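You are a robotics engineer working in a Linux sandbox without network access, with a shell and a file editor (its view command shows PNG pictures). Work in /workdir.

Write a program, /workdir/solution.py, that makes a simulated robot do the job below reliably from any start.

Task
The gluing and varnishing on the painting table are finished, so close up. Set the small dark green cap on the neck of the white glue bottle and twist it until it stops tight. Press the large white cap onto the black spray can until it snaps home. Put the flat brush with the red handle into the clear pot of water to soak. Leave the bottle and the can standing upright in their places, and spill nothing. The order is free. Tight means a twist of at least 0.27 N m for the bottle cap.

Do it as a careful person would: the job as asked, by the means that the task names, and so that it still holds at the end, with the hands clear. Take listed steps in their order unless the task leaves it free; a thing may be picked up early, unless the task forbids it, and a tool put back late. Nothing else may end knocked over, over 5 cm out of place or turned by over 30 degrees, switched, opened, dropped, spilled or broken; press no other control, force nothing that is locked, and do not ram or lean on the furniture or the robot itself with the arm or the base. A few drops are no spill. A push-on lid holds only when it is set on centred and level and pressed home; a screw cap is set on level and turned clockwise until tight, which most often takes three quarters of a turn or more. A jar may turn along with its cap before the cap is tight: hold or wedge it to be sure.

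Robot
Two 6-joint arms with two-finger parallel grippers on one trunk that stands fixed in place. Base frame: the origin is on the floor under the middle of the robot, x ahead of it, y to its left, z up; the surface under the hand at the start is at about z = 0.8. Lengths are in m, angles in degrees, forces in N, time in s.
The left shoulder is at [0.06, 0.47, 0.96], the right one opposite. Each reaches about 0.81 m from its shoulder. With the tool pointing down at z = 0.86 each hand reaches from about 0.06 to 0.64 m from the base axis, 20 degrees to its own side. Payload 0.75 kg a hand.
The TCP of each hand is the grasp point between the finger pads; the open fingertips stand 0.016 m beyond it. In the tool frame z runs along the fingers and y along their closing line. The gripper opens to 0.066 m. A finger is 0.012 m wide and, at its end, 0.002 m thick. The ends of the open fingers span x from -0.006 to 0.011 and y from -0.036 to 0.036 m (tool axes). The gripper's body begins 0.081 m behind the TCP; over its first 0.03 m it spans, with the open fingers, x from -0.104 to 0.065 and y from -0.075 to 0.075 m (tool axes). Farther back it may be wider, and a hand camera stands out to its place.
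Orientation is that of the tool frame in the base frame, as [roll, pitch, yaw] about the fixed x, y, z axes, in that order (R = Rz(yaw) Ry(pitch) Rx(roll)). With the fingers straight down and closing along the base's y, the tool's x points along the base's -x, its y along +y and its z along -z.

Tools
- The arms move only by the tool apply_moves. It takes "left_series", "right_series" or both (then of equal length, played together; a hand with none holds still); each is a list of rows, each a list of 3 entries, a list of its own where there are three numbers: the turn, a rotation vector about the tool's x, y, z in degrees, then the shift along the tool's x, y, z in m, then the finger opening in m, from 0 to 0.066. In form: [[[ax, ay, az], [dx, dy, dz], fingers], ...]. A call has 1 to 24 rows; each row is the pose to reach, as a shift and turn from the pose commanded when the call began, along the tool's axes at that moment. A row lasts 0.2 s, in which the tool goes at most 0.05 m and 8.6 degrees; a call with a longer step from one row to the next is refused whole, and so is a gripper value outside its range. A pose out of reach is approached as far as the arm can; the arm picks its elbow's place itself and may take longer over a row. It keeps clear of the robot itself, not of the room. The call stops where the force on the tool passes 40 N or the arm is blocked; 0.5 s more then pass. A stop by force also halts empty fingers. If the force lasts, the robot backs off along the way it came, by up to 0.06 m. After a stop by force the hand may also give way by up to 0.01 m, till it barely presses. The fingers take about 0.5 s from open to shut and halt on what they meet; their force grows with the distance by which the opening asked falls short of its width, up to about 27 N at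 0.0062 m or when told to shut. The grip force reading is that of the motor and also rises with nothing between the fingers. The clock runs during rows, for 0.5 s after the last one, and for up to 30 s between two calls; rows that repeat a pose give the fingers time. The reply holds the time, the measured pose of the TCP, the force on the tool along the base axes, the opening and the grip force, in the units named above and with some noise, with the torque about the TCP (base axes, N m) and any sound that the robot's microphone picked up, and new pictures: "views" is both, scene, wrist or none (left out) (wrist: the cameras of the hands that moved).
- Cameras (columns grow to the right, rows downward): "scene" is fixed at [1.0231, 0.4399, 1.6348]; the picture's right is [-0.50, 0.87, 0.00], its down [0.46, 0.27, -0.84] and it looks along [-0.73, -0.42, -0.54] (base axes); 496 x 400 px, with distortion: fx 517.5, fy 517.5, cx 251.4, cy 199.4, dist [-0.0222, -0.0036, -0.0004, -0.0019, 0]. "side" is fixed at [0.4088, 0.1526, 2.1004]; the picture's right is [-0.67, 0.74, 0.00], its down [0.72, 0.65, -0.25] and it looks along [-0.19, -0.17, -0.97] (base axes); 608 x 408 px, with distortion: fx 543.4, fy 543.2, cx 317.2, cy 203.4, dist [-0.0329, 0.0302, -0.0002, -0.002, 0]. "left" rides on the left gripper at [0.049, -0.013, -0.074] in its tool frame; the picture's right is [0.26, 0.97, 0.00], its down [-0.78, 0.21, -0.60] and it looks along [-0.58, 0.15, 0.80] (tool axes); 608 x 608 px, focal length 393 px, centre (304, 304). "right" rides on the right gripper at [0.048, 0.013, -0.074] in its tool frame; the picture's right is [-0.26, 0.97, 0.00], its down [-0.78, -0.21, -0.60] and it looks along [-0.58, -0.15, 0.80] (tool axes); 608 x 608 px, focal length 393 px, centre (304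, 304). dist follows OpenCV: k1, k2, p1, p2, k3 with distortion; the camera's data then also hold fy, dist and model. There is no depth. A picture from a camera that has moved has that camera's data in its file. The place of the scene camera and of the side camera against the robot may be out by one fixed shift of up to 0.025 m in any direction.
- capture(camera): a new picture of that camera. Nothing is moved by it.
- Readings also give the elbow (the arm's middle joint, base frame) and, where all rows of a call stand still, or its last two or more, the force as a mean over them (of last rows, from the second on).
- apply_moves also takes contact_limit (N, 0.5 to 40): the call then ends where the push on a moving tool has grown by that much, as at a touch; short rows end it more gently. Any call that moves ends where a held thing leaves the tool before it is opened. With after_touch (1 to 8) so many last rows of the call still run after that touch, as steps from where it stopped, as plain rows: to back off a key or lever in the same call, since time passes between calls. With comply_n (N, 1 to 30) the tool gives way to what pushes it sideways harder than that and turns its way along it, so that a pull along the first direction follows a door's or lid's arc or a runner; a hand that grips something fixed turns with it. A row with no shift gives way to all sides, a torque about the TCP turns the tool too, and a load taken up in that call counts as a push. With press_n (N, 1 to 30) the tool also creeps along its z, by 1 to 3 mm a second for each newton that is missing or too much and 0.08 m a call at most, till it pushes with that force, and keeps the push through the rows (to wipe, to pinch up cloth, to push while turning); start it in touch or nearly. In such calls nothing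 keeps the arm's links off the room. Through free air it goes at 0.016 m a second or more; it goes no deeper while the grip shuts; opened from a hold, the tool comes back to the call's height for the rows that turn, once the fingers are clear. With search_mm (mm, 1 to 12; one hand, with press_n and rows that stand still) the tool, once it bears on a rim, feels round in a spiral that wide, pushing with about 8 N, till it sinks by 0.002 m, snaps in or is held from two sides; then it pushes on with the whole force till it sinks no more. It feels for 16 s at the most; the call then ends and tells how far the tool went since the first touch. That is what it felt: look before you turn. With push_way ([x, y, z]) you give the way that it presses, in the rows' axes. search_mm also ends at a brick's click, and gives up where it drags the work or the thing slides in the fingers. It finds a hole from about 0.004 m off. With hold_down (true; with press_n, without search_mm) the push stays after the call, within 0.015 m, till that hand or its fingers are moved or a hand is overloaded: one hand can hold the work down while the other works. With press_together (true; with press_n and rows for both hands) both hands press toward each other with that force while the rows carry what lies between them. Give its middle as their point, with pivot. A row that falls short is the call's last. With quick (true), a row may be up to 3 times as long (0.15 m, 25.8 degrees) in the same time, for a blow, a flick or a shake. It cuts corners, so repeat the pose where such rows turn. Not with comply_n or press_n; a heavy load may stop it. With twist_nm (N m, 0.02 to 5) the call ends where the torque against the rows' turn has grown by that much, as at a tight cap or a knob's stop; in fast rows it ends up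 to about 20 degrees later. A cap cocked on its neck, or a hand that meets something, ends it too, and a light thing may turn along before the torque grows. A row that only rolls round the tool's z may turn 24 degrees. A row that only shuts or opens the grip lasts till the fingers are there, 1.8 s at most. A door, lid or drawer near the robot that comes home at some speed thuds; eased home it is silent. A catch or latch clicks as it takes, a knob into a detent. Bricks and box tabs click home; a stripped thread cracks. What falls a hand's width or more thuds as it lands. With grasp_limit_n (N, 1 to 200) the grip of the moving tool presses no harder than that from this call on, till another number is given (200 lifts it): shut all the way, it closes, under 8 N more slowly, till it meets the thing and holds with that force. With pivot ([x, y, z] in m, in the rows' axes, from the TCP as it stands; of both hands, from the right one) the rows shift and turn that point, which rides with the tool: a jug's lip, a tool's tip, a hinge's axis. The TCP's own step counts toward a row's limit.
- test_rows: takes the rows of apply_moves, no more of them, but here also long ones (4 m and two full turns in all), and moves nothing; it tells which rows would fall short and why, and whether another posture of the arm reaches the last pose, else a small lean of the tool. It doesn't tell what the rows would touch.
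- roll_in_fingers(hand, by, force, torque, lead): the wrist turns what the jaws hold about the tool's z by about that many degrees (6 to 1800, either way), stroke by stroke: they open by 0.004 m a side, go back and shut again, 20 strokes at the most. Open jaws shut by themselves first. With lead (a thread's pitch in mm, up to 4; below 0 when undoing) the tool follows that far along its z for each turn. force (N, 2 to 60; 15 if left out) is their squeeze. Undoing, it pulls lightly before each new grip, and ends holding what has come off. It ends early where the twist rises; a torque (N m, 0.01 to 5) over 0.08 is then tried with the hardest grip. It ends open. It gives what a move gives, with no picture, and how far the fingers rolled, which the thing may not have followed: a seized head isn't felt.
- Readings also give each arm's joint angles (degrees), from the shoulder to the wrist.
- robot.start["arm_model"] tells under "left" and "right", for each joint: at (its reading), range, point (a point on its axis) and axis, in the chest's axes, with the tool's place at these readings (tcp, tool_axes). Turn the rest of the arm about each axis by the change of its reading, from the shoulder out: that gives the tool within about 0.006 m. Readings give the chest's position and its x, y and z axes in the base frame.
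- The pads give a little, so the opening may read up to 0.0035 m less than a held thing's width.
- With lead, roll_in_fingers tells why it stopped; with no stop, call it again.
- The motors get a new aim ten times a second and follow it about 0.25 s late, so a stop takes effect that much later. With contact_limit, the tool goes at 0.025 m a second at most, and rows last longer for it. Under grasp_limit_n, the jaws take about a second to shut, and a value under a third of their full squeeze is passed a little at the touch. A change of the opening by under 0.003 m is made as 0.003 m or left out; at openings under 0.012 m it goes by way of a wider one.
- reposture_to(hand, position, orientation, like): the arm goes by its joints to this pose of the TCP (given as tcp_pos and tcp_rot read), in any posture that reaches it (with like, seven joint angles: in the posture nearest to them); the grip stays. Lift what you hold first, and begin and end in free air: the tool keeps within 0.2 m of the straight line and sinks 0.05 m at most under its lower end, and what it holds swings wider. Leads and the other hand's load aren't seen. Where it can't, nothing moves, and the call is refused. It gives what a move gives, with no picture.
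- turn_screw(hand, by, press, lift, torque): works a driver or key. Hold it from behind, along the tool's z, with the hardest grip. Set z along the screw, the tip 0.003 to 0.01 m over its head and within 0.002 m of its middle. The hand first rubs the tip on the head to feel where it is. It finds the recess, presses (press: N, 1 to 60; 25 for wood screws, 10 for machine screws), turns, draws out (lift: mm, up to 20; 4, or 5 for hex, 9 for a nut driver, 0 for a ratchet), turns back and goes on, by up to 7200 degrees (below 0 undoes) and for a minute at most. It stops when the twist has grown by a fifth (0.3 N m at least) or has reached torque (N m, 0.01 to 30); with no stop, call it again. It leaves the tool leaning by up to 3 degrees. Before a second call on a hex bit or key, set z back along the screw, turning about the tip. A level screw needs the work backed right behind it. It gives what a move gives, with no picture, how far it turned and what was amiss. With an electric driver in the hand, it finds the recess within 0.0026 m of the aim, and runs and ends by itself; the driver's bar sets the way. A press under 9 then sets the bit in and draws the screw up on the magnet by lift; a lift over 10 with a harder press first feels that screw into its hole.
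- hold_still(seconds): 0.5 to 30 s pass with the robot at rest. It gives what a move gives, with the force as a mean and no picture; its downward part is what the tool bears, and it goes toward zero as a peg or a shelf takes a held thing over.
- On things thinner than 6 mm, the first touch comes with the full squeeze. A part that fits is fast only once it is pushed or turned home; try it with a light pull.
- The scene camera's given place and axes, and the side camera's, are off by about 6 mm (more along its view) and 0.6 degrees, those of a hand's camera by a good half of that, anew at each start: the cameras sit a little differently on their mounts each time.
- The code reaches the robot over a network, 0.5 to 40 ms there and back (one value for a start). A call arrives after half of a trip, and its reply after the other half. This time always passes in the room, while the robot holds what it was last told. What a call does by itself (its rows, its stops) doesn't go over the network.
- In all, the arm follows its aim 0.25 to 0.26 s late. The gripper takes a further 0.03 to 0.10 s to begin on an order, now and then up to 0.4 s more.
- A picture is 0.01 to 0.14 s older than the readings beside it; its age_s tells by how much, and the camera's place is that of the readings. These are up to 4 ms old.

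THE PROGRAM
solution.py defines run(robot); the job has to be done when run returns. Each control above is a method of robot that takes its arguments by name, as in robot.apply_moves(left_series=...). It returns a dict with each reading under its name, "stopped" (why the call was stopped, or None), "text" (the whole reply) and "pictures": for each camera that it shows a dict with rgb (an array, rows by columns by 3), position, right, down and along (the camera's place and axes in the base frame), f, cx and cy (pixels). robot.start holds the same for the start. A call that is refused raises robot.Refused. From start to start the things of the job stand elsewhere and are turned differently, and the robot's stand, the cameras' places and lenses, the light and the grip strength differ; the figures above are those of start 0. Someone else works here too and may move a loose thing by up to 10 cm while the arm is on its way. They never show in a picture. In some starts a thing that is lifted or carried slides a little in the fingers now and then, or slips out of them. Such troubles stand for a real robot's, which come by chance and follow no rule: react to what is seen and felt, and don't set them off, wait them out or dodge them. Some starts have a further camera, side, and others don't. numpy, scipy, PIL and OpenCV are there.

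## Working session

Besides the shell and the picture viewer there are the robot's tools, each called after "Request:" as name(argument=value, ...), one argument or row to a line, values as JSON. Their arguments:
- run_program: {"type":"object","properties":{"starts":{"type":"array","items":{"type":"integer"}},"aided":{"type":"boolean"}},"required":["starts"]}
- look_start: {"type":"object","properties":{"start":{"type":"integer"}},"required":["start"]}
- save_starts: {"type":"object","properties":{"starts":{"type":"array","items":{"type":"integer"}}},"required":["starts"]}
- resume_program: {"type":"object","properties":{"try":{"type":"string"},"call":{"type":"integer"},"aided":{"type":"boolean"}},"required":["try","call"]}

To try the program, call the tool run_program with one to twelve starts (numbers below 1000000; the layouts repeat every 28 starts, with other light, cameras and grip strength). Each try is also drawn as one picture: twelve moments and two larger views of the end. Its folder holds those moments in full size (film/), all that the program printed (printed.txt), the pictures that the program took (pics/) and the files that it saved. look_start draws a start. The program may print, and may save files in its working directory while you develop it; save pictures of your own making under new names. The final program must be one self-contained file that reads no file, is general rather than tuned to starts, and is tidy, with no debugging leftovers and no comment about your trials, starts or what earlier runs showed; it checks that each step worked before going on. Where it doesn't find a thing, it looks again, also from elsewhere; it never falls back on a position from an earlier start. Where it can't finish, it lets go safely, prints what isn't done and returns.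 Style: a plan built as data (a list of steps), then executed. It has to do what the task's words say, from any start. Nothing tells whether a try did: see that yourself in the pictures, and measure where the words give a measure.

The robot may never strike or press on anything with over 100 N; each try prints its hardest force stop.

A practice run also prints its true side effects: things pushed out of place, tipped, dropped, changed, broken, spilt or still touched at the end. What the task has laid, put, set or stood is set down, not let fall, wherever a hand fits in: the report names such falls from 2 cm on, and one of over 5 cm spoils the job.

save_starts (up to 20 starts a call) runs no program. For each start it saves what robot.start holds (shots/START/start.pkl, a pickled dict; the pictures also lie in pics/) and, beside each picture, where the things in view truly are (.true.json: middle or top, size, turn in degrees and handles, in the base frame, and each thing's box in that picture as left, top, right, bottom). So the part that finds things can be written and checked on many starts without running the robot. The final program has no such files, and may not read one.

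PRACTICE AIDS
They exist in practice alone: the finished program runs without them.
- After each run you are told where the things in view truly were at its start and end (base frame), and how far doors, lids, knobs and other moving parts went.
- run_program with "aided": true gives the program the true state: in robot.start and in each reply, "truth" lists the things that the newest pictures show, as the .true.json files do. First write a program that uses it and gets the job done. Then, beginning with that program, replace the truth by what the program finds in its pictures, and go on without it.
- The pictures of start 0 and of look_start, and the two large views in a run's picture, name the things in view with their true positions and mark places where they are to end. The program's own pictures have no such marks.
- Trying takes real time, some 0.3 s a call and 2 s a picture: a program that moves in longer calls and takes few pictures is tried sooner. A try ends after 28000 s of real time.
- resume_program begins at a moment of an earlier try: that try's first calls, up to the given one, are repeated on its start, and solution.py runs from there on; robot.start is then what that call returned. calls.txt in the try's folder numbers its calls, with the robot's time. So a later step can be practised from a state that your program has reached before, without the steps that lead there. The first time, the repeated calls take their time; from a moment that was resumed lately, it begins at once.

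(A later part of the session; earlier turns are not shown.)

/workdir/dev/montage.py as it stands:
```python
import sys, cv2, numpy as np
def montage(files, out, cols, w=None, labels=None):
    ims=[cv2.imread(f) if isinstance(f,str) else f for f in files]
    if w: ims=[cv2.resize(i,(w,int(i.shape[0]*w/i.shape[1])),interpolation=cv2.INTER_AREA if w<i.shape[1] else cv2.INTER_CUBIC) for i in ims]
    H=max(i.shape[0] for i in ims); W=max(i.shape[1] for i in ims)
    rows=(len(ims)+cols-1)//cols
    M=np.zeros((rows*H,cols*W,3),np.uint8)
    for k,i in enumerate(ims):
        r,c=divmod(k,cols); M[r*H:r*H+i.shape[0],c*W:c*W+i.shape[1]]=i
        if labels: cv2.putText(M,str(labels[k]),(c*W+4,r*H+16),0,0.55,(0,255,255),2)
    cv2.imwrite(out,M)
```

```bash
cd /workdir/dev; cat src/3_vision.py src/4_calibration.py src/5_things.py
```

```text
# ---------------------------------------------------------------- pictures

class View:
    """A picture from a hand camera, placed by the arm's calibration."""

    def __init__(self, arm, picture):
        self.arm, self.opening = arm, arm.width
        self.rgb = picture['rgb']
        self.image = cv2.GaussianBlur(self.rgb.astype(np.float32), (0, 0), 0.8)
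        self.focal, self.centre = picture['f'], np.array([picture['cx'], picture['cy']]) - 0.5
        tool = camera_pose(picture) @ arm.camera_as_read.inverse()
        self.reading = arm.sharpen(arm.reading, tool)
        self.free = np.ones(self.rgb.shape[:2], np.uint8)  # pixels that the hand does not cover

    @property
    def tool(self):
        return self.arm.frames(self.reading + self.arm.offsets)[0]

    @property
    def pose(self):
        return self.tool @ self.arm.camera

    def project(self, points, frame=Pose()):
        """Pixels of points that are given in a frame."""
        local = (self.pose.inverse() @ frame)(points)
        return local[..., :2] / np.maximum(local[..., 2:], 0.01) * self.focal + self.centre

    def rays(self, pixels):
        """Unit directions through pixels, in the camera's axes."""
        return unit(np.c_[(pixels - self.centre) / self.focal, np.ones(len(pixels))])

    def cover(self, points, frame):
        """Rule out the part of the picture that a convex body hides."""
        points = points[(self.pose.inverse() @ frame)(points)[:, 2] > 0.005]
        if len(points):
            hull = cv2.convexHull(self.project(points, frame).clip(-5000, 5000).astype(np.int32))
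            cv2.fillConvexPoly(self.free, hull, 0)
            cv2.polylines(self.free, [hull], True, 0, 8)

    def cover_fingers(self, opening=None):
        self.free = np.ones_like(self.free)
        for finger in both_fingers(FINGER[FINGER[:, 2] > -0.06], opening or self.opening):
            self.cover(finger, self.tool)

    def look_up(self, image, pixels):
        """An image's values at pixels; 0 beyond its border."""
        column, row = np.moveaxis(np.rint(pixels).astype(int), -1, 0)
        inside = (column > 2) & (row > 2) & (column < image.shape[1] - 3) & (row < image.shape[0] - 3)
        return (image[row * inside, column * inside].T * inside.T).T

    def grain(self):
        """The direction of the edges round each pixel, as doubled angles."""
        field = edge_directions(self.image, 4) * self.free
        return cv2.GaussianBlur(field.real, (0, 0), 3) + 1j * cv2.GaussianBlur(field.imag, (0, 0), 3)

    def trace(self, outline, pose):
        """The points of an outline that are in sight, with their pixels and normals."""
        points, tangents = outline((pose.inverse() @ self.pose).p)
        pixels = self.project(points, pose)
        normals = unit(self.project(points + 1e-4 * tangents, pose) - pixels)[:, ::-1] * [1, -1]
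        seen = self.look_up(self.free, pixels) > 0
        return points[seen], pixels[seen], normals[seen]

    def edges(self, pixels, normals, reach):
        """Distance along each normal to the best edge within reach, and that edge's contrast.

        Only edges that run square to the normal count.
        """
        steps = np.arange(-reach - 2, reach + 3)
        lines = pixels[:, None] + normals[:, None] * steps[:, None]
        sideways = normals[:, None, ::-1] * [1, -1]
        profiles = np.array([cv2.remap(self.image, (lines + k * sideways).astype(np.float32), None,
                                       cv2.INTER_LINEAR, borderMode=cv2.BORDER_REPLICATE)
                             for k in (-1.5, 0, 1.5)])
        slope = np.linalg.norm((profiles[:, :, 2:] - profiles[:, :, :-2]).mean(0), axis=2)
        skew = np.linalg.norm(profiles[2] - profiles[0], axis=2)[:, 2:-2] / 1.5
        before, here, after = slope[:, :-2], slope[:, 1:-1], slope[:, 2:]
        peaks = ((here >= before) & (here >= after) & (skew < 0.45 * here)) * here
        peaks = peaks * self.look_up(self.free, lines[:, 2:-2])
        best = np.argmax(np.sqrt(peaks) * np.exp(-0.5 * (steps[2:-2] / reach) ** 2), axis=1)
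        a, b, c, contrast = (v[np.arange(len(best)), best] for v in (before, here, after, peaks))
        return best - reach + (c - a) / np.maximum(4 * b - 2 * a - 2 * c, 1e-6), contrast


def edge_directions(image, faint):
    """Each pixel's edge normal as a doubled angle; edges that are much over faint count in full."""
    root = np.sqrt(image)
    slope = cv2.Sobel(root, -1, 1, 0) + 1j * cv2.Sobel(root, -1, 0, 1)
    return (slope ** 2).sum(2) / ((np.abs(slope) ** 2).sum(2) + faint)


def fit_outline(outline, place, x, views, reaches):
    """Move a model until its outline lies on the edges in the views.

    outline(eye) gives points and tangents in the model's frame; place(x) gives the model's pose
    for x, in standard deviations. Returns the pose and the share of the outline that has an edge.
    """
    pose, support = place(x), 0.0
    for reach in reaches:
        nearby = [place(x + d) for d in np.eye(len(x)) * 1e-3]
        gaps, slopes, hits = [], [], []
        for view in views:
            points, pixels, normals = view.trace(outline, pose)
            if len(points) < 8:
                continue
            gap, contrast = view.edges(pixels, normals, reach)
            slope = np.stack([((view.project(points, other) - pixels) * normals).sum(1) / 1e-3
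                              for other in nearby], 1)
            gaps.append(gap[contrast > 4])
            slopes.append(slope[contrast > 4])
            distance = np.linalg.norm(pose(points) - view.pose.p, axis=1)
            hits.extend((contrast > 4) & (np.abs(gap) < np.maximum(1.2, 4e-4 * view.focal / distance)))
        if not hits:
            return pose, 0.0
        gaps, slopes, start = np.concatenate(gaps), np.vstack(slopes), x
        for scale in (1.0, 0.6, 0.4):
            x = robust_step(x, slopes @ (x - start) - gaps, slopes, scale * reach, 1 + reach / 3)
        pose, support = place(x), np.sum(hits) / max(len(hits), 50)
    return pose, support


def polyline(corners, spacing):
    """Points and tangents along a chain of corners."""
    pieces = []
    for a, b in zip(corners, corners[1:]):
        count = int(np.linalg.norm(b - a) / spacing) + 1
        share = (np.arange(count)[:, None] + 0.5) / count
        pieces.append(np.c_[a + share * (b - a), np.tile(unit(b - a), (count, 1))])
    pieces = np.vstack(pieces)
    return pieces[:, :3], pieces[:, 3:]


# ---------------------------------------------------------------- calibration

def calibrate_camera(arm, views):
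    """Find the camera's place on the hand from the open fingers, which stay sharp in a mean picture."""
    mean = copy(views[0])
    mean.image, mean.free = np.mean([v.image for v in views], 0), np.ones_like(mean.free)
    sides = [polyline(corners, 0.0012) for corners in both_fingers(FINGER_OUTLINE, FULLY_OPEN)]
    outline = [np.vstack(parts) for parts in zip(*sides)]
    spread = np.array([0.004, 0.004, 0.004, 0.5, 0.5, 0.5])
    camera, tool = mean.pose, mean.tool

    def fit(guess):
        def place(x):
            return camera @ camera.nudged((guess + x) * spread).inverse() @ tool
        return fit_outline(lambda eye: outline, place, np.zeros(6), [mean], (20, 12, 8, 5, 3))

    guesses = product(*[np.linspace(-2.1, 2.1, 7)] * 2, (-1.6, 0, 1.6), [0], [0], [0])
    fingers, support = best_fit(fit(np.array(guess)) for guess in guesses)
    if support < 0.8:
        raise Trouble(f'the {arm.name} camera does not show its fingers')
    arm.camera = fingers.inverse() @ camera


def features(view):
    """Rays, descriptors and 'lies on wood' flags of a view's feature points."""
    grey = cv2.cvtColor(view.rgb, cv2.COLOR_RGB2GRAY)
    sift = cv2.SIFT_create(1500, contrastThreshold=0.012, enable_precise_upscale=True)
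    keys, descriptors = sift.detectAndCompute(grey, view.free)
    if len(keys) < 2:
        return np.zeros((2, 3)), np.zeros((2, 128)), np.zeros(2, bool)
    pixels = np.array([key.pt for key in keys])
    red, _, blue = cv2.blur(view.image, (11, 11))[tuple(pixels[:, ::-1].astype(int).T)].T
    return (view.rays(pixels), np.sqrt(descriptors / descriptors.sum(1, keepdims=True)),
            (red > 1.15 * blue) & (red > 70))


def match(a, b):
    """Index pairs of descriptors that are clearly each other's best match."""
    likeness = a @ b.T
    best = likeness.argmax(1)
    second, first = np.partition(likeness, -2, axis=1)[:, -2:].T
    good = (1 - first < 0.56 * (1 - second)) & (likeness.argmax(0)[best] == np.arange(len(a)))
    return np.nonzero(good)[0], best[good]


def calibrate_joints(arms, views):
    """Find the joint offsets at which all views agree with each other and with the table's plane.

    Each camera may also lean a little about the fingertips, which the fingers alone cannot tell.
    """
    found = [features(view) for view in views]
    rows = []
    for i, j in combinations(range(len(views)), 2):
        if np.linalg.norm(views[i].pose.p - views[j].pose.p) > 0.03:
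            (rays_a, a, wood_a), (rays_b, b, wood_b) = found[i], found[j]
            m, n = match(a, b)
            if len(m) >= 10:
                pairs = np.c_[np.full((len(m), 2), (i, j)), rays_a[m], rays_b[n], wood_a[m] & wood_b[n]]
                rows.append(pairs[::len(m) // 120 + 1])
    if len(rows) < len(views):
        raise Trouble('the pictures have too little in common')
    rows = np.vstack(rows)
    (first, second), wood = rows[:, :2].T.astype(int), rows[:, 8] > 0
    spread = np.array([0.7, 0.7, 0.7, 2.5, 2.5, 2.5, 0.3, 0.3])
    cameras = [arm.camera for arm in arms]

    def errors(x):
        """Pixel distances from the epipolar lines, and along them for points on the table."""
        for arm, camera, angles in zip(arms, cameras, x.reshape(2, 8) * spread):
            arm.offsets, arm.camera = angles[:6], Pose(R=from_rotvec([*angles[6:], 0])) @ camera
        poses = [view.pose for view in views]
        p, R = np.array([c.p for c in poses]), np.array([c.R for c in poses])
        a = np.einsum('nij,nj->ni', R[first], rows[:, 2:5])
        b = np.einsum('nij,nj->ni', R[second], rows[:, 5:8])
        baseline = unit(p[second] - p[first])
        normal_a, normal_b = np.cross(baseline, a), np.cross(baseline, b)
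        across = (normal_a * b).sum(1) / np.sqrt((normal_a ** 2 + normal_b ** 2).sum(1))
        hits = p[first] + a * ((TABLE - p[first, 2]) / np.minimum(a[:, 2], -0.05))[:, None]
        along = (np.cross(unit(hits - p[second]), b) * unit(normal_b)).sum(1)
        return np.r_[across, 0.7 * along[wood]] * views[0].focal

    x = np.zeros(16)
    for scale in (32, 24, 16, 12, 8, 6, 4, 3, 2, 1.4, 1, 0.7, 0.5, 0.5, 0.5):
        x = robust_step(x, *jacobian(errors, x), scale, max(scale, 1.5))
    if np.mean(np.abs(errors(x)[:len(rows)]) < 1) < 0.4:
        raise Trouble('the pictures do not agree with each other')


# ---------------------------------------------------------------- the things

class Round:
    """A round thing about its z axis. Profile and rings are (radius, height) pairs in mm."""

    yaws = [0]

    def __init__(self, profile, rings, clear=False, false_tilt=0):
        self.profile, self.rings, self.clear = np.array(profile) / 1000, rings, clear
        self.false_tilt = false_tilt  # the tilt that highlights on a rounded edge can feign
        self.marks = [self.circle(r, z, min(0.003, r / 8)) for r, z in np.array(rings) / 1000]
        self.radius, self.height = self.profile.max(0)
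        section = np.vstack([[0, 0], self.profile, [0, self.height]])
        line = polyline(np.insert(section, 1, 0, axis=1), 0.006)[0]
        self.points = np.vstack([self.circle(r, z, 0.006)[0]
                                 for r, z in np.vstack([line[:, ::2], self.profile])])

    @staticmethod
    def circle(radius, height, spacing):
        angle = np.linspace(0, 2 * np.pi, int(2 * np.pi * radius / spacing) + 4, endpoint=False)
        c, s = np.cos(angle), np.sin(angle)
        return np.c_[radius * c, radius * s, height + 0 * c], np.c_[-s, c, 0 * c]

    def radius_at(self, height):
        return np.interp(height, self.profile[:, 1], self.profile[:, 0], left=0, right=0)

    def with_cap(self, cap, height):
        """This shape under a cap that has its lower edge at a height."""
        def stack(own, added):
            return [(r, z) for r, z in own if z < edge - 1] + [(r, z + edge) for r, z in added]

        edge, waist = 1000 * height, (1000 * self.radius_at(height - 0.002), -0.5)
        return Round(stack(1000 * self.profile, [waist, *1000 * cap.profile]),
                     stack(self.rings, cap.rings))

    def width_at(self, tool):
        """How wide the thing is between the fingers of a tool that is placed in its frame."""
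        return 2 * self.radius_at(tool([[0, 0, 0], [0, 0, 0.015]])[:, 2]).max()

    @staticmethod
    def has_colour(views, pose):
        return True

    def outline(self, eye):
        """Points and tangents of the rings and of the silhouette, as far as the eye sees them."""
        parts = list(self.marks)
        wall, way = polyline(np.insert(self.profile, 1, 0, axis=1), 0.003)
        graze = (wall[:, 0] + way[:, 0] / way[:, 2] * (eye[2] - wall[:, 2])) / np.hypot(*eye[:2])
        keep = np.abs(graze) < 0.9
        for side in (1, -1):
            R = turn('z', bearing(eye) + side * np.degrees(np.arccos(graze[keep])))
            parts.append([np.einsum('nij,nj->ni', R, v[keep]) for v in (wall, way)])
        points, tangents = (np.vstack(v) for v in zip(*parts))
        if self.clear:
            return points, tangents
        sight = points[:, None] + unit(eye - points)[:, None] * np.geomspace(0.002, 0.2, 20)[:, None]
        hidden = np.hypot(sight[..., 0], sight[..., 1]) < self.radius_at(sight[..., 2]) - 0.0004
        return points[~hidden.any(1)], tangents[~hidden.any(1)]


class Brush:
    """The flat brush: x runs from the handle's end to the bristles, and it lies on z = 0."""

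    yaws = range(0, 360, 4)
    clear, height, false_tilt = False, 0.01, 0
    SIDE = np.array([(-97, 1), (-90, 4), (-80, 6.3), (-65, 8), (-50, 8.3), (-35, 7.3), (-20, 5.3),
                     (-12, 5.2), (0, 7), (10, 10.3), (18, 12), (28, 12.3), (95, 12.5)]) / 1000
    INLAY = np.array([(-66.5, 0), (-64, 2.8), (-56, 4.3), (-38, 4.3), (-29, 2.8), (-26, 0)]) / 1000
    FERRULE = np.array([[(x, -11), (x, 11)] for x in (28.5, 59.5)]) / 1000
    RED = np.array([(x, 0, 8) for x in (-20, -10, 0, 10, 20)]) / 1000
    TIP = np.array([0.096, 0, 0.005])

    def __init__(self):
        def mark(chains, height):
            lines = [polyline(np.insert(chain, 2, height, axis=1), 0.003) for chain in chains]
            return [np.vstack(parts) for parts in zip(*lines)]
        self.marks = [mark([self.SIDE, self.SIDE * [1, -1]], 0.005),
                      mark([self.INLAY, self.INLAY * [1, -1], *self.FERRULE], 0.009)]
        self.points = np.vstack([self.marks[0][0][::2] + [0, 0, z] for z in (-0.004, 0.004)])

    def width_at(self, tool):
        return 2 * np.interp(tool([PAD_TIP])[0, 0], *self.SIDE.T)

    def has_colour(self, views, pose):
        """Whether the handle shows red in the views."""
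        colours = np.vstack([view.look_up(view.image * view.free[..., None], view.project(self.RED, pose))
                             for view in views])
        red, green, blue = colours[colours.any(1)].T
        return np.sum((red > 1.6 * green) & (red > 1.6 * blue)) > 0.3 * len(red)

    def outline(self, eye):
        return [np.vstack(parts) for parts in zip(*self.marks)]


SHAPES = {
    'bottle': Round([(27, 0), (27.2, 95), (12, 138), (12, 157)],
                    [(27, 0), (27.4, 77.6), (27.4, 87.6), (10.7, 157)]),
    'bottle cap': Round([(15, 0), (15, 17), (13.8, 18)], [(15, 0), (13.8, 18)], false_tilt=7.5),
    'can': Round([(32.5, 0), (32.5, 188), (29, 190), (20, 205), (13.4, 209), (13.4, 213), (6.5, 214),
                  (5.9, 228.8)], [(32, 0), (32.5, 188.2), (13.4, 213), (5.9, 228.8)]),
    'can cap': Round([(33, 0), (31.9, 51.5), (30.5, 54)], [(33.1, 0), (31.4, 52.9)], false_tilt=6),
    'pot': Round([(46.5, 0), (46.5, 97), (43, 106), (42.5, 119)],
                 [(46, 0), (46.2, 40), (42.5, 119)], clear=True),
    'brush': Brush(),
}


# ---------------------------------------------------------------- finding the things

SCATTER = np.random.default_rng(0).normal(0, 1.5, (2500, 6))  # in standard deviations
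CELL = 0.002
GRID = np.stack(np.meshgrid(np.arange(0.15, 0.68, CELL), np.arange(-0.52, 0.52, CELL)), -1)


def shared_edges(views, height):
    """The edge directions, as doubled angles, that the views agree on in a level plane."""
    total, count = 0, 0.5
    for view in views:
        pixels = view.project(np.insert(GRID, 2, TABLE + height, axis=2)).astype(np.float32)
        seen = cv2.erode(view.look_up(view.free, pixels), np.ones((3, 3)))
        total = total + seen * edge_directions(cv2.remap(view.image, pixels, None, cv2.INTER_LINEAR), 10)
        count = count + seen
    return np.complex64(total / count)


def table_edge(views):
    """The x at which the bright table top begins."""
    strip = np.insert(GRID[np.abs(GRID[:, 0, 1]) < 0.3, :100], 2, TABLE, axis=2)
    shades = []
    for view in views:
        pixels = view.project(strip)
        seen = view.look_up(view.free, pixels)
        shades.append(np.where(seen, view.look_up(view.image[..., 0], pixels), np.nan))
    profile = np.nanpercentile(shades, 35, axis=(0, 1))
    rise = profile[4:] - profile[:-4]
    return strip[0, np.nonzero(rise > 0.6 * np.nanmax(rise))[0][-1] + 1, 0]


def candidates(shape, views, count=6):
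    """The likeliest poses for a shape that stands on the table."""
    fields = [shared_edges(views, points[0, 2]) for points, _ in shape.marks]
    scores = np.zeros((len(shape.yaws), *GRID.shape[:2]), np.float32)
    half = int(np.abs(shape.points[:, :2]).max() / CELL) + 2
    for score, yaw in zip(scores, shape.yaws):
        for field, mark in zip(fields, shape.marks):
            points, tangents = (v @ turn('z', yaw).T for v in mark)
            template = np.zeros((2 * half + 1, 2 * half + 1), np.complex64)
            column, row = np.rint(points[:, :2] / CELL).astype(int).T + half
            np.add.at(template, (row, column), -(tangents @ [1, 1j, 0]) ** 2)
            for part in (np.real, np.imag):
                score += cv2.filter2D(part(field), -1, part(template), borderType=cv2.BORDER_CONSTANT)
    best = scores.max(0)
    rows, columns = np.nonzero(best == cv2.dilate(best, np.ones((7, 7))))
    order = np.argsort(-best[rows, columns])[:count]
    return [Pose([*GRID[r, c], TABLE], turn('z', shape.yaws[scores[:, r, c].argmax()]))
            for r, c in zip(rows[order], columns[order])]


def fit_shape(shape, frame, spread, views, offset=Pose(), start=np.zeros(6)):
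    """Fit a shape that lies at an offset from a frame, which may be off by spread in its own axes."""
    return fit_outline(shape.outline, lambda x: frame.nudged(x * spread) @ offset, start, views,
                       (16, 10, 6, 4, 3, 2))


def track(shape, frame, spread, view, offset=Pose()):
    """Fit a shape to one view, starting from the likeliest of many poses round the expected one."""
    points, tangents = (v[::2] for v in shape.outline(((frame @ offset).inverse() @ view.pose).p))
    scattered = Pose(SCATTER[:, :3] * spread[:3], from_rotvec(SCATTER[:, 3:] * spread[3:]))
    pixels, ahead = (view.project(scattered(offset(v)), frame) for v in (points, points + 1e-4 * tangents))
    normals = unit(ahead - pixels) @ [1j, 1]
    scores = (view.look_up(view.grain(), pixels) * normals ** 2).real.mean(1)
    starts = [np.zeros(6), *SCATTER[np.argsort(-scores)[:5]]]
    return best_fit(fit_shape(shape, frame, spread, [view], offset, start) for start in starts)


def best_fit(fits):
    return max(fits, key=lambda fit: fit[1], default=(None, 0.0))
```

```bash
cd /workdir/dev; cat dbg.py; cat rep.py; cat rv.py; cat mo.py; cat e1.py | head -40
```

```text
"""dev hooks: logs estimates against the truth, checkpoints"""
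import robo,pickle,os,time,traceback,numpy as np,cv2
from robo import *
from harness import Proxy
NM={'bottle':'glue bottle','bottle cap':'bottle cap','can':'spray can','can cap':'spray can cap','pot':'brush pot','brush':'small brush'}
def tr(r,name):
    t=r.truth.get(NM[name]); return t and (t['centre'],t.get('yaw'),t.get('tilt'))
def hook(r):
    last={}
    bf=robo.best_fit
    def best_fit(fits):
        o=bf(fits); last['fit']=o; return o
    robo.best_fit=best_fit
    loc=Scene.locate
    def locate(s,thing,views):
        b=thing.pose; ok=loc(s,thing,views); p,sup=last['fit']; t=tr(r,thing.name)
        r.say('LOCATE',thing.name,len(views),ok,'sup',round(sup,2),'p',p and p.p,'moved',b and p and np.round((p.p-b.p)*1e3,1),'err',t and p and np.round((p.p[:2]-t[0][:2])*1e3,1))
        return ok
    Scene.locate=locate
    sp=Scene.spot
    def spot(s,thing,view):
        b=thing.pose; ok=sp(s,thing,view); p,sup=last['fit']; t=tr(r,thing.name)
        r.say('locate',thing.name,1,ok,'sup',round(sup,2),'p',p.p,'moved',np.round((p.p-b.p)*1e3,1),'err',t and np.round((p.p[:2]-t[0][:2])*1e3,1))
        overlay(r,view,thing.shape,p,'loc_'+thing.name)
        return ok
    Scene.spot=spot
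    ch=Scene.check_hold
    def check_hold(s,arm,view):
        b=arm.hold; n=arm.held.name; sh=arm.held.shape
        try: return ch(s,arm,view)
        finally:
            p,sup=last['fit']; h=view.tool.inverse()@p
            r.say('hold',n,'sup',round(sup,2),'p',np.round(h.p*1e3,1),'change',np.round((h.p-b.p)*1e3,1),np.round(to_rotvec(h.R@b.R.T),1),'w',arm.width,'truth',tr(r,n))
            overlay(r,view,sh,p,'hold_'+n)
    Scene.check_hold=check_hold
    pr=Scene.presence
    def presence(s,thing,view,shape):
        o=pr(s,thing,view,shape); r.say('presence',thing.name,'' if shape is thing.shape else 'capped',round(o,2),tr(r,thing.name)); overlay(r,view,shape,last['fit'][0],'pres_'+thing.name+'c'*(shape is not thing.shape)); return o
    Scene.presence=presence
    ps=Arm.press
    def press(s,*a,**k):
        o=ps(s,*a,**k); r.say('press',a[:2],'p',s.pose.p,'F',s.force,'Mz',s.moment[2],'q6',round(s.q[5])); return o
    Arm.press=press
    def wrap(f):
        def g(J):
            r.say('=====',f.__name__,r.last['time_s']); save(r,J,False)
            try: return f(J)
            except Exception as e: r.say('!!!!!',repr(e)); raise
            finally:
                if f.__name__=='dip_brush' and 'fit' in last: r.say('brush fit',last['fit'][1],last['fit'][0].p,tr(r,'brush'))
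        return g
    for t in {id(t):t for t in PLAN}.values(): t.steps=[wrap(f) for f in t.steps]
    Scene.make_safe=wrap(Scene.make_safe)
    sn=Scene.snap
    def snap(s,arm):
        last['view']=sn(s,arm); return last['view']
    Scene.snap=snap
    re=Arm.reach
    def reach(s,goal,*a,**k):
        n=r.n; o=re(s,goal,*a,**k); e=goal.offset_to(s.pose)
        r.say('reach',s.name,goal.p,'calls',r.n-n,'err',np.round(e[:3]*1e3,1),np.round(e[3:],1),'q',np.round(s.q)); return o
    Arm.reach=reach
    rp=Arm.reposture
    def reposture(s,q):
        q0=s.q; t=r.last['time_s']
        try: rp(s,q)
        finally: r.say('reposture',s.name,np.round(q0),'->',np.round(q),'err',np.round(s.q-q,1),'dt',r.last['time_s']-t)
    Arm.reposture=reposture
    jw=Arm.jaws
    def jaws(s,o,**k):
        jw(s,o,**k); r.say('jaws',s.name,o,'->',s.width,'at',s.pose.p)
    Arm.jaws=jaws
def overlay(r,v,sh,pose,tag):
    im=v.rgb[...,::-1].copy(); im[v.free==0]=im[v.free==0]//2+np.uint8([60,0,0])
    uv=v.project(sh.outline((pose.inverse()@v.pose).p)[0],pose)
    for u in uv.clip(-1e4,1e4): cv2.circle(im,tuple(int(k) for k in np.rint(u*8)),9,(0,0,255),-1,cv2.LINE_AA,3)
    os.makedirs('ov',exist_ok=True); cv2.imwrite('ov/%03d_%s.jpg'%(r.n,tag.replace(' ','_')),im)
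def save(r,S,say=True):
    S.robot=None; an=S.angles; S.angles=None
    for x in S.arms: x.robot=None
    pickle.dump((S,r.n,r.start,r.truth),open('ck_%03d.pkl'%r.n,'wb')); S.robot=r; S.angles=an
    for x in S.arms: x.robot=r
    if say: r.say('checkpoint',r.n)
def restore(r,f):
    S,r.n,r.start,r.truth=pickle.load(open(f,'rb')); S.robot=r; S.angles=cycle(OTHER_ANGLES); next(S.angles)
    for x in S.arms: x.robot=r
    return S
def state(r,a,*names):
    r.say('   ',a.name,'p',a.pose.p,'F',a.force,'M',a.moment,'w',a.width,'q6',round(a.q[5],1),*[tr(r,n) for n in names])
def guard(r,f):
    try: f()
    except Exception: r.say(traceback.format_exc())
    r.say('END',r.last['time_s'],'grip',max(l.get('left_grasp_force',0) for l in r.log),max(l.get('right_grasp_force',0) for l in r.log))
    r.save()
"""short report of dev runs"""
import sys,glob,re
for d in sorted(sum([glob.glob('/workdir/runs/'+a+'*') for a in sys.argv[1:]],[])):
    print('#####',d.split('/')[-1]); L=open(d+'/dev.txt').read().split('\n')
    for l in L:
        m=re.search(r'sup (\S+)',l); p=re.search(r'presence .* (0\.\d+|1\.0) \(',l)
        if any(k in l for k in('!!!!!','REFUSED','Traceback','Error','END','False',' >> ','make_safe')) and 'heard: snap' not in l or (m and float(m[1])<(.45 if 'LOCATE' in l else .55)) or (p and 'capped' in l and float(p[1])<.6): print(l[:200])
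    print(open(d+'/printed.txt').read().strip()[-600:])
"""views of a dev run, with the calibration of its checkpoint"""
from dbg import *
import glob,json,re
from PIL import Image
def views(run,ck=None,only=None):
    run='/workdir/runs/'+run; log=pickle.load(open(run+'/log.pkl','rb'))
    J=pickle.load(open(ck or sorted(glob.glob(run+'/ck_*.pkl'))[0],'rb'))[0]
    fs=sorted(f for f in glob.glob(run+'/pics/*.png') if not f.split('/')[-1].startswith('000')); V={}; k=0
    for l in log:
        if 'left_tcp_pos' in l:
            for a in J.arms: a.read(l)
        if l['call']=='capture':
            k+=1
            if only is not None and l['n'] not in only: continue
            (c,p),=l['pictures'].items(); p=dict(p,rgb=np.array(Image.open(fs[k-1]).convert('RGB')))
            v=View(getattr(J,c),p); v.cover_fingers(); v.truth={t['name']:t for t in l.get('truth') or []}; V[l['n']]=v
    return J,V
import sys,glob
from montage import montage
fs=[f for a in sys.argv[1:] for f in sorted(glob.glob(a))]
montage(fs,'/workdir/view/a.png',min(len(fs),3 if len(fs)<=6 else 4),w=None if len(fs)<=3 else 480 if len(fs)<=6 else 400,labels=[f.split('/')[-1][:-4] for f in fs])
import sys; sys.path.insert(0,'/workdir/dev')
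import dbg,robo
from dbg import *
def run(robot):
    r=dbg.Proxy(robot); dbg.hook(r)
    def go():
        J=restore(r,'/workdir/runs/029_start42/ck_033.pkl'); a=J.right; cap=J.can_cap; home=cap.pose
        def look():
            v=J.snap(a); p,s=track(cap.shape,cap.pose,cap.spread*[2,2,.5,1,1,1],J.unhidden(v,cap)); cap.pose=p; return tr(r,'can cap')
        first=True
        for tilt,head,side,pace in ((45,22,0,.25),(45,22,0,1),(45,22,0,2.5),(45,30,0,.25),(45,30,0,1),(45,30,0,2.5),(45,38,0,.25),(45,38,0,1),(45,38,0,2.5),(45,30,1.5,2.5),(45,30,-1.5,2.5),(30,26,0,2.5),(30,26,2,2.5),(30,26,-2,2.5),(15,34,1,2.5),(15,34,-1,2.5)):
            def G():
                p=cap.pose.p*[1,1,0]+UP*.842
                return Pose(p,pointing(head,tilt))@Pose(-PAD_MIDDLE)
            b=backward(G()); lat=G().R[:,1]*.001*side
            if first: J.travel(a,a.solve(G().shifted(.04*b+.06*UP))); first=False
            a.reach(G().shifted(.035*b),.5); t0=look()
            a.reach(G().shifted(.035*b+lat),.3,.0007); g=G().shifted(lat)
            a.slide(g,pace); e=g.offset_to(a.pose); t1=look(); d=(np.array(t1[0])-t0[0])*1e3
            r.say('**',tilt,head,side,pace,'pushed',round(-d@b,1),'lat',round(d@g.R[:,1],1),'yaw',t0[1],t1[1],'tilt',t1[2],'hand err',e[:3]*1e3)
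            a.jaws(0.); w=a.width; a.reach(a.pose.shifted((home.p-cap.pose.p)*[1,1,0]+.002*UP),.5); a.jaws(FULLY_OPEN); cap.pose=home; t1=look()
            a.slide(a.pose.shifted(.04*b),pace); t2=look(); r.say('**      w',w,'exit drag',round((np.array(t2[0])-t1[0])@b*1e3,1))
    dbg.guard(r,go)
```

```bash
cd /workdir/runs; for s in 104 107 109 111 99 101 47 61 64 113 114 117; do echo "== $s"; cat 036_start$s/printed.txt | cut -c1-160; done; ls 036_start109
```

```text
== 104
The painting table is closed up.
== 107
Trouble while trying to put the brush into the pot: stopped in row 6 (right hand): the held thing left the tool; the commanded pose is now the measured one.
The painting table is closed up.
== 109
Trouble while trying to press the white cap onto the spray can: the can cap did not stay on.
Trouble while trying to press the white cap onto the spray can: did not find the can cap.
Trouble while trying to press the white cap onto the spray can: did not find the can cap.
Trouble while trying to press the white cap onto the spray can: did not find the can cap.
Trouble while trying to press the white cap onto the spray can: did not find the can cap.
Trouble while trying to press the white cap onto the spray can: did not find the can cap.
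Trouble while trying to put the brush into the pot: the brush is not where it was.
Trouble while trying to put the brush into the pot: stopped in row 9 (left hand): the held thing left the tool; the commanded pose is now the measured one.
Not done: press the white cap onto the spray can.
== 111
Trouble while trying to put the brush into the pot: the brush is not where it was.
The painting table is closed up.
== 99
The painting table is closed up.
== 101
The painting table is closed up.
== 47
Trouble while trying to press the white cap onto the spray can: the can cap did not snap home.
The painting table is closed up.
== 61
Trouble while trying to put the brush into the pot: the brush is not where it was.
The painting table is closed up.
== 64
Trouble while trying to put the brush into the pot: the brush is not where it was.
Trouble while trying to put the brush into the pot: stopped in row 6 (left hand): the held thing left the tool; the commanded pose is now the measured one.
The painting table is closed up.
== 113
The painting table is closed up.
== 114
The painting table is closed up.
== 117
Trouble while trying to press the white cap onto the spray can: the can cap did not snap home.
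Trouble while trying to press the white cap onto the spray can: the can cap did not snap home.
The painting table is closed up.
calls.txt
ck_000.pkl
ck_033.pkl
ck_049.pkl
ck_067.pkl
ck_102.pkl
ck_138.pkl
ck_170.pkl
ck_204.pkl
ck_240.pkl
ck_246.pkl
ck_280.pkl
ck_294.pkl
ck_295.pkl
ck_333.pkl
ck_350.pkl
ck_368.pkl
ck_369.pkl
ck_409.pkl
ck_422.pkl
ck_438.pkl
ck_439.pkl
ck_452.pkl
ck_489.pkl
ck_497.pkl
ck_503.pkl
ck_539.pkl
dev.txt
film
film.png
log.pkl
ov
pics
printed.txt
solution.py
```

```bash
cd /workdir/runs/036_start109; awk -v a=49 -v b=70 '$1>=a&&$1<=b' dev.txt | cut -c1-230; ls ov | head -20; python /workdir/dev/mo.py 'ov/05*' 'ov/06*'
```

```text
 49 hold can cap sup 0.88 p [11.0, -0.4, 42.1] change [-0.3, -0.5, -0.3] [0.2, 0.7, -0.1] w 0.0643 truth ([0.36, -0.261, 0.851], -90.0, 0)
 49 ===== press_can_cap 102.7
 52 hold can cap sup 0.89 p [11.0, -0.1, 45.5] change [0.2, 0.4, 3.5] [-0.4, -2.4, 0.1] w 0.0641 truth ([0.333, -0.083, 1.099], -85.0, 3)
 52 locate can 1 True sup 0.6 p [0.3888, -0.152, 0.7982] moved [0.7, -0.1, -1.2] err [7.8, 1.0]
 54 reach right [0.3909, -0.1498, 1.0889] calls 2 err [0.7, -0.1, -0.0] [-0.4, -0.0, 0.2] q [44.0, 13.0, 68.0, 1.0, 89.0, -0.0]
 55 hold can cap sup 0.9 p [11.1, -0.1, 45.5] change [-0.2, 0.1, -0.2] [-0.5, -2.2, 0.1] w 0.0641 truth ([0.38, -0.156, 1.069], -84.0, 3)
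 57 reach right [0.3913, -0.1498, 1.042] calls 2 err [0.0, 0.2, -1.6] [-0.3, -0.7, 0.1] q [44.0, 12.0, 78.0, 1.0, 79.0, -0.0]
 58 press (2,) p [0.3914, -0.149, 1.0374] F [12.8, 11.6, 12.9] Mz -0.04 q6 -1
 59 press (4,) p [0.3913, -0.149, 1.0371] F [12.0, 11.5, 11.9] Mz 0.0 q6 -1
 60 press (6,) p [0.3916, -0.1489, 1.036] F [5.5, 5.7, 8.5] Mz 0.01 q6 -1
 61    >> apply_moves ['heard: snap']
 61 press (8,) p [0.3912, -0.1504, 1.0355] F [11.0, 12.0, 21.4] Mz -0.01 q6 -1
 62 press (1, 5) p [0.3891, -0.1524, 1.0358] F [-6.9, -7.0, -0.4] Mz 0.0 q6 -1
 63 jaws right 0.066 -> 0.066 at [0.3887, -0.1521, 1.0356]
 66 reach right [0.3891, -0.1524, 1.0858] calls 3 err [-3.1, -0.1, 3.3] [0.1, 0.3, -0.2] q [44.0, 13.0, 69.0, 1.0, 87.0, -1.0]
 67 presence can capped 0.0 ([0.375, -0.147, 0.905], 68.0, 0)
 67 presence can  0.0 ([0.375, -0.147, 0.905], 68.0, 0)
 67 !!!!! Trouble('the can cap did not stay on')
 67 ===== make_safe 134.4
035_loc_can_cap.jpg
041_loc_can_cap.jpg
049_hold_can_cap.jpg
052_hold_can_cap.jpg
052_loc_can.jpg
055_hold_can_cap.jpg
067_pres_can.jpg
067_pres_canc.jpg
243_loc_brush.jpg
246_loc_brush.jpg
282_loc_brush.jpg
284_loc_brush.jpg
294_hold_brush.jpg
336_loc_brush.jpg
339_loc_brush.jpg
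350_hold_brush.jpg
353_hold_brush.jpg
353_loc_pot.jpg
357_hold_brush.jpg
371_loc_bottle.jpg
```

View /workdir/view/a.png

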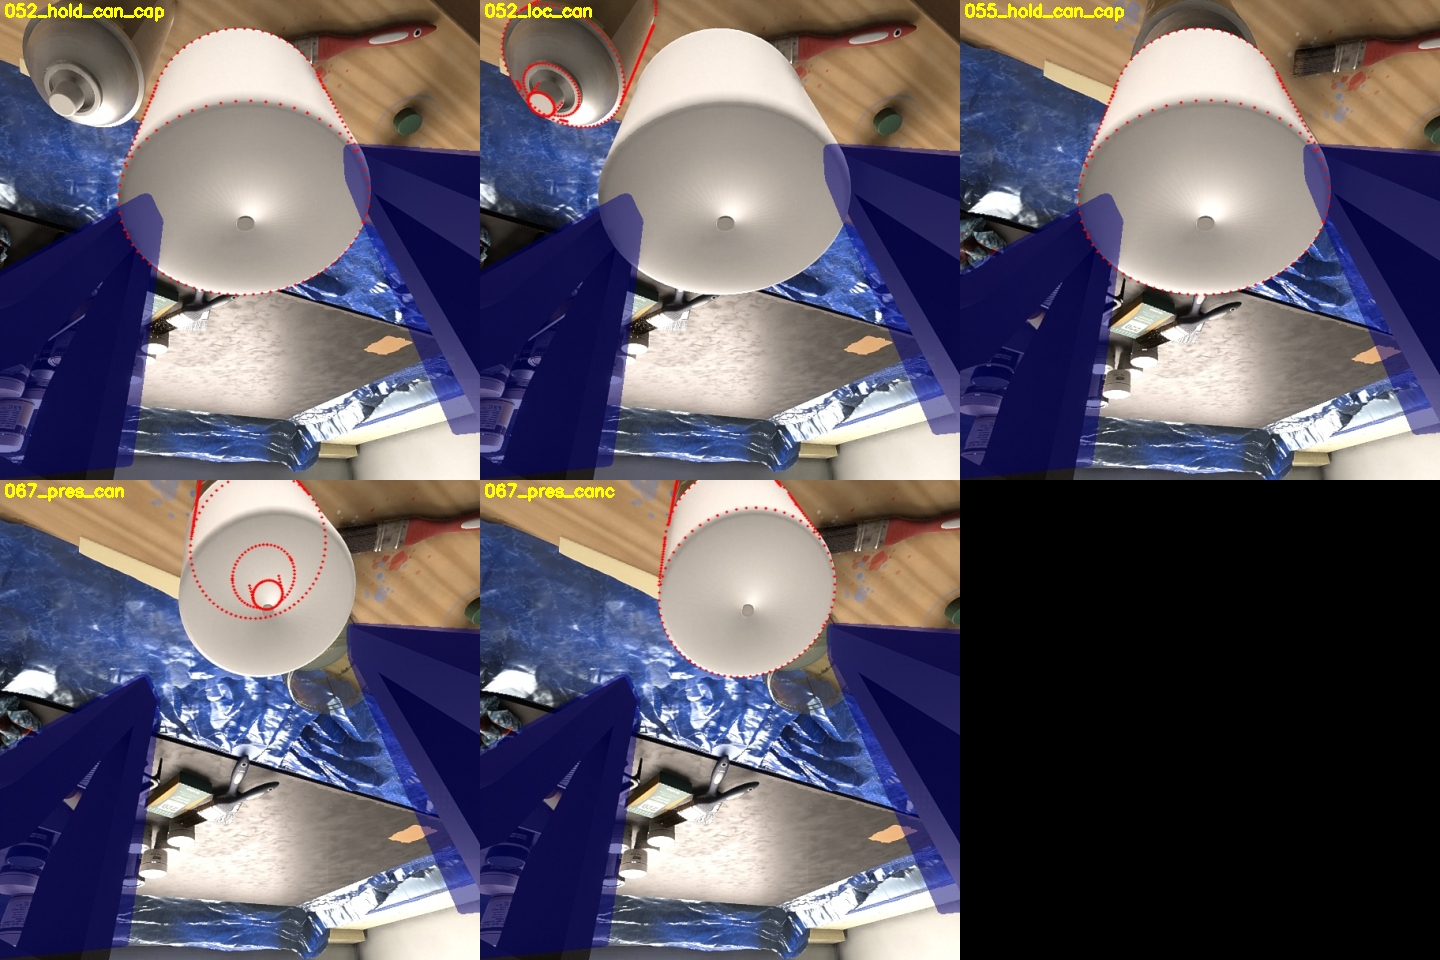

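```bash
cd /workdir/runs/036_start47; grep -n "=====" dev.txt | head -12; awk -v a=33 -v b=85 '$1>=a&&$1<=b' dev.txt | grep -v LOCATE | cut -c1-200
```

```text
1:  0 ===== survey 0.0
8: 33 ===== take_can_cap 64.2
18: 47 ===== press_can_cap 106.3
37: 68 ===== make_safe 147.3
54:125 ===== take_can_cap 248.2
64:142 ===== press_can_cap 280.8
80:157 ===== park 305.6
81:158 ===== take_brush 309.8
91:173 ===== dip_brush 330.9
101:188 ===== park 366.5
102:191 ===== bring_bottle 378.9
129:237 ===== take_bottle_cap 436.1
 33 ===== take_can_cap 64.2
 35 locate can cap 1 True sup 0.82 p [0.4118, -0.3041, 0.8004] moved [0.7, 0.7, 0.7] err [1.8, 5.9]
 36 reach right [0.3922, -0.3239, 0.8837] calls 1 err [0.2, -0.2, 0.7] [-0.3, 0.0, -0.2] q [16.0, -1.0, 134.0, 37.0, 25.0, -60.0]
 37 reach right [0.3922, -0.3239, 0.8437] calls 1 err [0.5, 0.7, 1.0] [-0.2, 0.4, 0.3] q [16.0, 6.0, 136.0, 51.0, 18.0, -75.0]
 38 locate can cap 1 True sup 0.63 p [0.4128, -0.3033, 0.8013] moved [1.0, 0.8, 0.9] err [2.8, 6.7]
 42 reach right [0.3932, -0.323, 0.8446] calls 4 err [0.3, 0.4, 0.3] [-0.2, -0.2, -0.2] q [16.0, 5.0, 136.0, 53.0, 18.0, -77.0]
 44 reach right [0.4143, -0.3018, 0.8446] calls 2 err [-0.3, -0.1, -0.1] [-0.0, 0.2, 0.0] q [19.0, 9.0, 131.0, 45.0, 18.0, -66.0]
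 45 jaws right 0.0 -> 0.0648 at [0.4147, -0.3014, 0.8448]
 46 reach right [0.4147, -0.3014, 0.8698] calls 1 err [-1.2, 0.1, -0.3] [-0.1, -0.3, 0.1] q [19.0, 5.0, 129.0, 36.0, 22.0, -57.0]
 47 hold can cap sup 0.9 p [19.7, -0.3, 41.4] change [-4.2, -0.4, 5.0] [-0.3, 3.4, 0.1] w 0.0648 truth ([0.416, -0.304, 0.853], -89.0, 0)
 47 ===== press_can_cap 106.3
 49 hold can cap sup 0.86 p [19.4, -0.2, 40.1] change [0.6, 0.0, -0.4] [-0.4, 2.5, 0.3] w 0.0648 truth ([0.388, -0.352, 1.101], -97.0, 0)
 49 locate can 1 True sup 0.72 p [0.3877, -0.2144, 0.7993] moved [0.3, 0.7, 0.4] err [0.7, 6.6]
 50 reach right [0.3863, -0.2154, 1.0843] calls 1 err [0.4, -0.8, 0.1] [0.5, 0.2, 0.3] q [38.0, -8.0, 100.0, 0.0, 59.0, 1.0]
 51 hold can cap sup 0.78 p [19.7, -0.3, 41.0] change [0.8, 0.1, 4.3] [-0.5, 3.2, 0.3] w 0.0648 truth ([0.389, -0.221, 1.066], -96.0, 0)
 56 reach right [0.3862, -0.2151, 1.0377] calls 5 err [-0.1, 0.3, 2.0] [-0.1, -0.3, -0.3] q [38.0, -8.0, 108.0, 0.0, 49.0, -1.0]
 57 press (2,) p [0.3869, -0.2148, 1.0343] F [1.9, 2.4, 3.5] Mz -0.03 q6 -1
 58 press (4,) p [0.3878, -0.2145, 1.0325] F [-0.6, -3.3, 7.5] Mz 0.08 q6 0
 59 press (6,) p [0.3874, -0.2143, 1.0323] F [-0.2, -0.1, 14.9] Mz -0.12 q6 0
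 60 press (8,) p [0.3873, -0.2141, 1.0322] F [-2.8, -4.1, 12.9] Mz -0.06 q6 -1
 61 press (10,) p [0.3874, -0.2142, 1.0321] F [-2.2, -3.2, 19.0] Mz -0.06 q6 -1
 62 press (12,) p [0.3873, -0.2143, 1.0321] F [-2.0, -3.3, 19.4] Mz -0.04 q6 -1
 63 press (14,) p [0.3874, -0.2142, 1.0319] F [2.2, -1.3, 28.4] Mz -0.14 q6 0
 64 press (16,) p [0.3875, -0.214, 1.0318] F [2.4, -0.6, 25.5] Mz -0.1 q6 -1
 65 press (18,) p [0.3875, -0.2142, 1.0318] F [1.4, 0.3, 29.7] Mz -0.09 q6 -2
 66 press (20,) p [0.3877, -0.2142, 1.0315] F [3.5, 0.4, 32.1] Mz 0.03 q6 0
 67 press (22,) p [0.3876, -0.2141, 1.0306] F [4.2, 1.6, 32.9] Mz -0.12 q6 0
 68 press (24,) p [0.3873, -0.2143, 1.0299] F [4.6, 1.4, 34.9] Mz -0.09 q6 0
 68 !!!!! Trouble('the can cap did not snap home')
 68 ===== make_safe 147.3
 72 reach right [0.3873, -0.2143, 1.0499] calls 4 err [-1.0, -1.0, 9.0] [0.3, 0.2, 0.3] q [38.0, -7.0, 106.0, -0.0, 50.0, 0.0]
 73 reach right [0.3922, -0.2117, 1.0626] calls 1 err [-0.4, -0.7, 0.7] [0.1, -0.1, -0.2] q [38.0, -7.0, 103.0, -0.0, 54.0, 0.0]
 74 reach right [0.3932, -0.2118, 1.0823] calls 1 err [0.1, 0.4, -1.1] [-0.4, -0.2, -0.2] q [38.0, -8.0, 100.0, 1.0, 57.0, -0.0]
 75 reach right [0.3924, -0.2119, 1.1031] calls 1 err [-0.6, -1.1, 0.2] [0.3, -0.2, 0.2] q [38.0, -8.0, 96.0, 0.0, 61.0, -0.0]
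 77 hold can cap sup 0.94 p [18.0, -0.2, 39.4] change [-1.1, 0.3, 2.7] [-0.7, 2.9, 0.5] w 0.0643 truth ([0.412, -0.312, 0.869], -86.0, 1)
 81 reach right [0.4096, -0.3063, 0.8464] calls 4 err [0.3, -0.4, -0.0] [0.1, -0.3, 0.2] q [18.0, 8.0, 132.0, 47.0, 18.0, -70.0]
 83 jaws right 0.066 -> 0.066 at [0.4108, -0.3077, 0.8407]
```

```bash
cd /workdir/runs/036_start117; grep -n "=====" dev.txt | head -12; awk '/===== press_can_cap/{f=1} /===== make_safe|===== park/{f=0} f' dev.txt | grep -v LOCATE | cut -c1-190
```

```text
1:  0 ===== survey 0.0
8: 33 ===== take_can_cap 65.1
18: 49 ===== press_can_cap 106.2
33: 67 ===== make_safe 140.7
50:125 ===== take_can_cap 241.9
60:140 ===== press_can_cap 271.1
76:160 ===== make_safe 307.0
91:210 ===== take_can_cap 402.4
102:232 ===== press_can_cap 436.9
119:252 ===== park 472.9
120:253 ===== take_brush 477.8
151:310 ===== dip_brush 553.0
 49 ===== press_can_cap 106.2
 52 hold can cap sup 0.87 p [2.4, 0.2, 42.7] change [0.1, 0.1, 0.2] [-0.1, 0.9, 0.0] w 0.0644 truth ([0.253, -0.12, 1.131], -116.0, 1)
 52 locate can 1 True sup 0.74 p [0.3088, -0.1677, 0.7991] moved [1.4, 0.7, -1.6] err [7.8, 0.3]
 54 reach right [0.3026, -0.1741, 1.0841] calls 2 err [-0.6, -0.7, -0.1] [-0.4, -0.0, -0.1] q [51.0, -5.0, 93.0, -1.0, 77.0, 0.0]
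 55 hold can cap sup 0.82 p [2.3, 0.2, 42.6] change [0.2, 0.0, 0.5] [0.1, 0.3, -0.0] w 0.0644 truth ([0.302, -0.167, 1.068], -115.0, 1)
 59 reach right [0.3025, -0.1743, 1.0377] calls 4 err [-0.4, -0.4, 1.6] [0.1, -0.1, -0.1] q [51.0, -5.0, 102.0, -1.0, 68.0, 1.0]
 60 press (2,) p [0.3054, -0.1716, 1.0339] F [4.0, 5.7, 7.1] Mz 0.02 q6 1
 61 press (4,) p [0.3046, -0.1719, 1.031] F [3.8, 6.5, 7.0] Mz 0.0 q6 1
 62 press (6,) p [0.3042, -0.1735, 1.0301] F [5.9, 7.6, 14.5] Mz 0.04 q6 1
 63 press (8,) p [0.3027, -0.1751, 1.0279] F [2.2, 1.0, 16.2] Mz 0.06 q6 1
 64 press (10,) p [0.3023, -0.1752, 1.0255] F [0.9, -1.0, 23.0] Mz 0.08 q6 1
 65 press (12,) p [0.3022, -0.1737, 1.0203] F [-5.1, -4.5, 18.0] Mz -0.02 q6 1
 66 press (14,) p [0.3038, -0.1729, 1.019] F [0.3, -0.6, 22.9] Mz 0.05 q6 1
 67 press (16,) p [0.3028, -0.1739, 1.0159] F [-1.2, -1.4, 23.9] Mz 0.07 q6 1
 67 !!!!! Trouble('the can cap did not snap home')
140 ===== press_can_cap 271.1
143 hold can cap sup 0.86 p [0.9, -0.5, 38.8] change [-0.0, 0.0, 0.2] [-0.5, 0.1, 0.2] w 0.0644 truth ([0.246, -0.118, 1.135], -114.0, 1)
143 locate can 1 True sup 0.71 p [0.3088, -0.1672, 0.7996] moved [1.5, 0.4, -1.7] err [7.8, 0.8]
146 reach right [0.3026, -0.1742, 1.0809] calls 3 err [-0.3, 0.1, 0.2] [0.1, -0.2, -0.0] q [51.0, -6.0, 94.0, 0.0, 76.0, -0.0]
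147 hold can cap sup 0.86 p [0.9, -0.5, 38.6] change [-0.0, 0.0, -0.1] [0.0, -0.1, -0.0] w 0.0644 truth ([0.302, -0.167, 1.069], -114.0, 1)
147 presence can  0.76 ([0.301, -0.168, 0.905], 129.0, 0)
152 reach right [0.3027, -0.1742, 1.0341] calls 5 err [-0.5, 0.2, 2.2] [0.3, -0.5, 0.1] q [51.0, -5.0, 103.0, -0.0, 67.0, 0.0]
153 press (2,) p [0.304, -0.1721, 1.0284] F [8.6, 10.0, 6.0] Mz -0.03 q6 0
154 press (4,) p [0.3041, -0.172, 1.0264] F [9.8, 8.4, 13.5] Mz 0.07 q6 0
155 press (6,) p [0.3034, -0.173, 1.0262] F [5.7, 4.7, 12.3] Mz 0.05 q6 0
156 press (8,) p [0.3014, -0.1751, 1.0233] F [4.3, 1.9, 19.4] Mz 0.06 q6 0
157 press (10,) p [0.3019, -0.1747, 1.0213] F [-3.8, -7.0, 16.8] Mz 0.04 q6 0
158 press (12,) p [0.3024, -0.1729, 1.0163] F [0.0, 0.3, 24.4] Mz 0.02 q6 0
159 press (14,) p [0.3027, -0.1735, 1.0155] F [-4.0, -5.7, 21.2] Mz 0.03 q6 0
160 press (16,) p [0.3033, -0.1734, 1.0138] F [-0.6, -2.0, 24.0] Mz 0.09 q6 0
160 !!!!! Trouble('the can cap did not snap home')
232 ===== press_can_cap 436.9
234 hold can cap sup 0.86 p [12.3, 0.5, 43.0] change [-0.8, 0.1, 0.5] [0.0, 1.2, -0.0] w 0.0644 truth ([0.214, -0.186, 1.116], 126.0, 1)
234 locate can 1 True sup 0.68 p [0.3086, -0.1663, 0.8015] moved [0.3, 1.8, 1.1] err [6.6, 1.7]
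237 reach right [0.3015, -0.1749, 1.0887] calls 3 err [-1.6, 0.5, -1.0] [-0.1, -0.5, 0.0] q [51.0, -15.0, 105.0, -1.0, 59.0, 1.0]
238 hold can cap sup 0.76 p [12.6, 0.3, 43.0] change [0.6, -0.2, -0.1] [0.2, 2.6, -0.1] w 0.0644 truth ([0.302, -0.165, 1.072], 80.0, 1)
242 reach right [0.3017, -0.1747, 1.0415] calls 4 err [0.5, -0.4, 1.8] [0.0, -0.0, 0.5] q [51.0, -14.0, 114.0, -1.0, 50.0, 1.0]
243 press (2,) p [0.3018, -0.174, 1.0335] F [7.3, 8.0, 5.0] Mz 0.02 q6 1
244 press (4,) p [0.3025, -0.1733, 1.033] F [7.0, 7.1, 13.7] Mz 0.1 q6 1
245 press (6,) p [0.3025, -0.1736, 1.033] F [3.2, 3.5, 14.2] Mz 0.05 q6 2
246 press (8,) p [0.301, -0.1754, 1.033] F [-5.4, -4.6, 10.3] Mz 0.02 q6 1
247    >> apply_moves ['heard: snap']
247 press (10,) p [0.3014, -0.175, 1.0328] F [-7.9, -6.9, 14.9] Mz -0.07 q6 1
248 press (1, 5) p [0.3017, -0.1764, 1.0331] F [-7.9, -11.2, 10.2] Mz 0.0 q6 1
249 jaws right 0.066 -> 0.066 at [0.3017, -0.1771, 1.019]
251 reach right [0.3017, -0.1764, 1.0831] calls 2 err [-0.8, 1.0, -1.1] [-0.2, -0.0, -0.0] q [51.0, -15.0, 106.0, -1.0, 59.0, 1.0]
252 presence can capped 0.78 ([0.302, -0.168, 0.905], 128.0, 0)
252 presence can  0.23 ([0.302, -0.168, 0.905], 128.0, 0)
```

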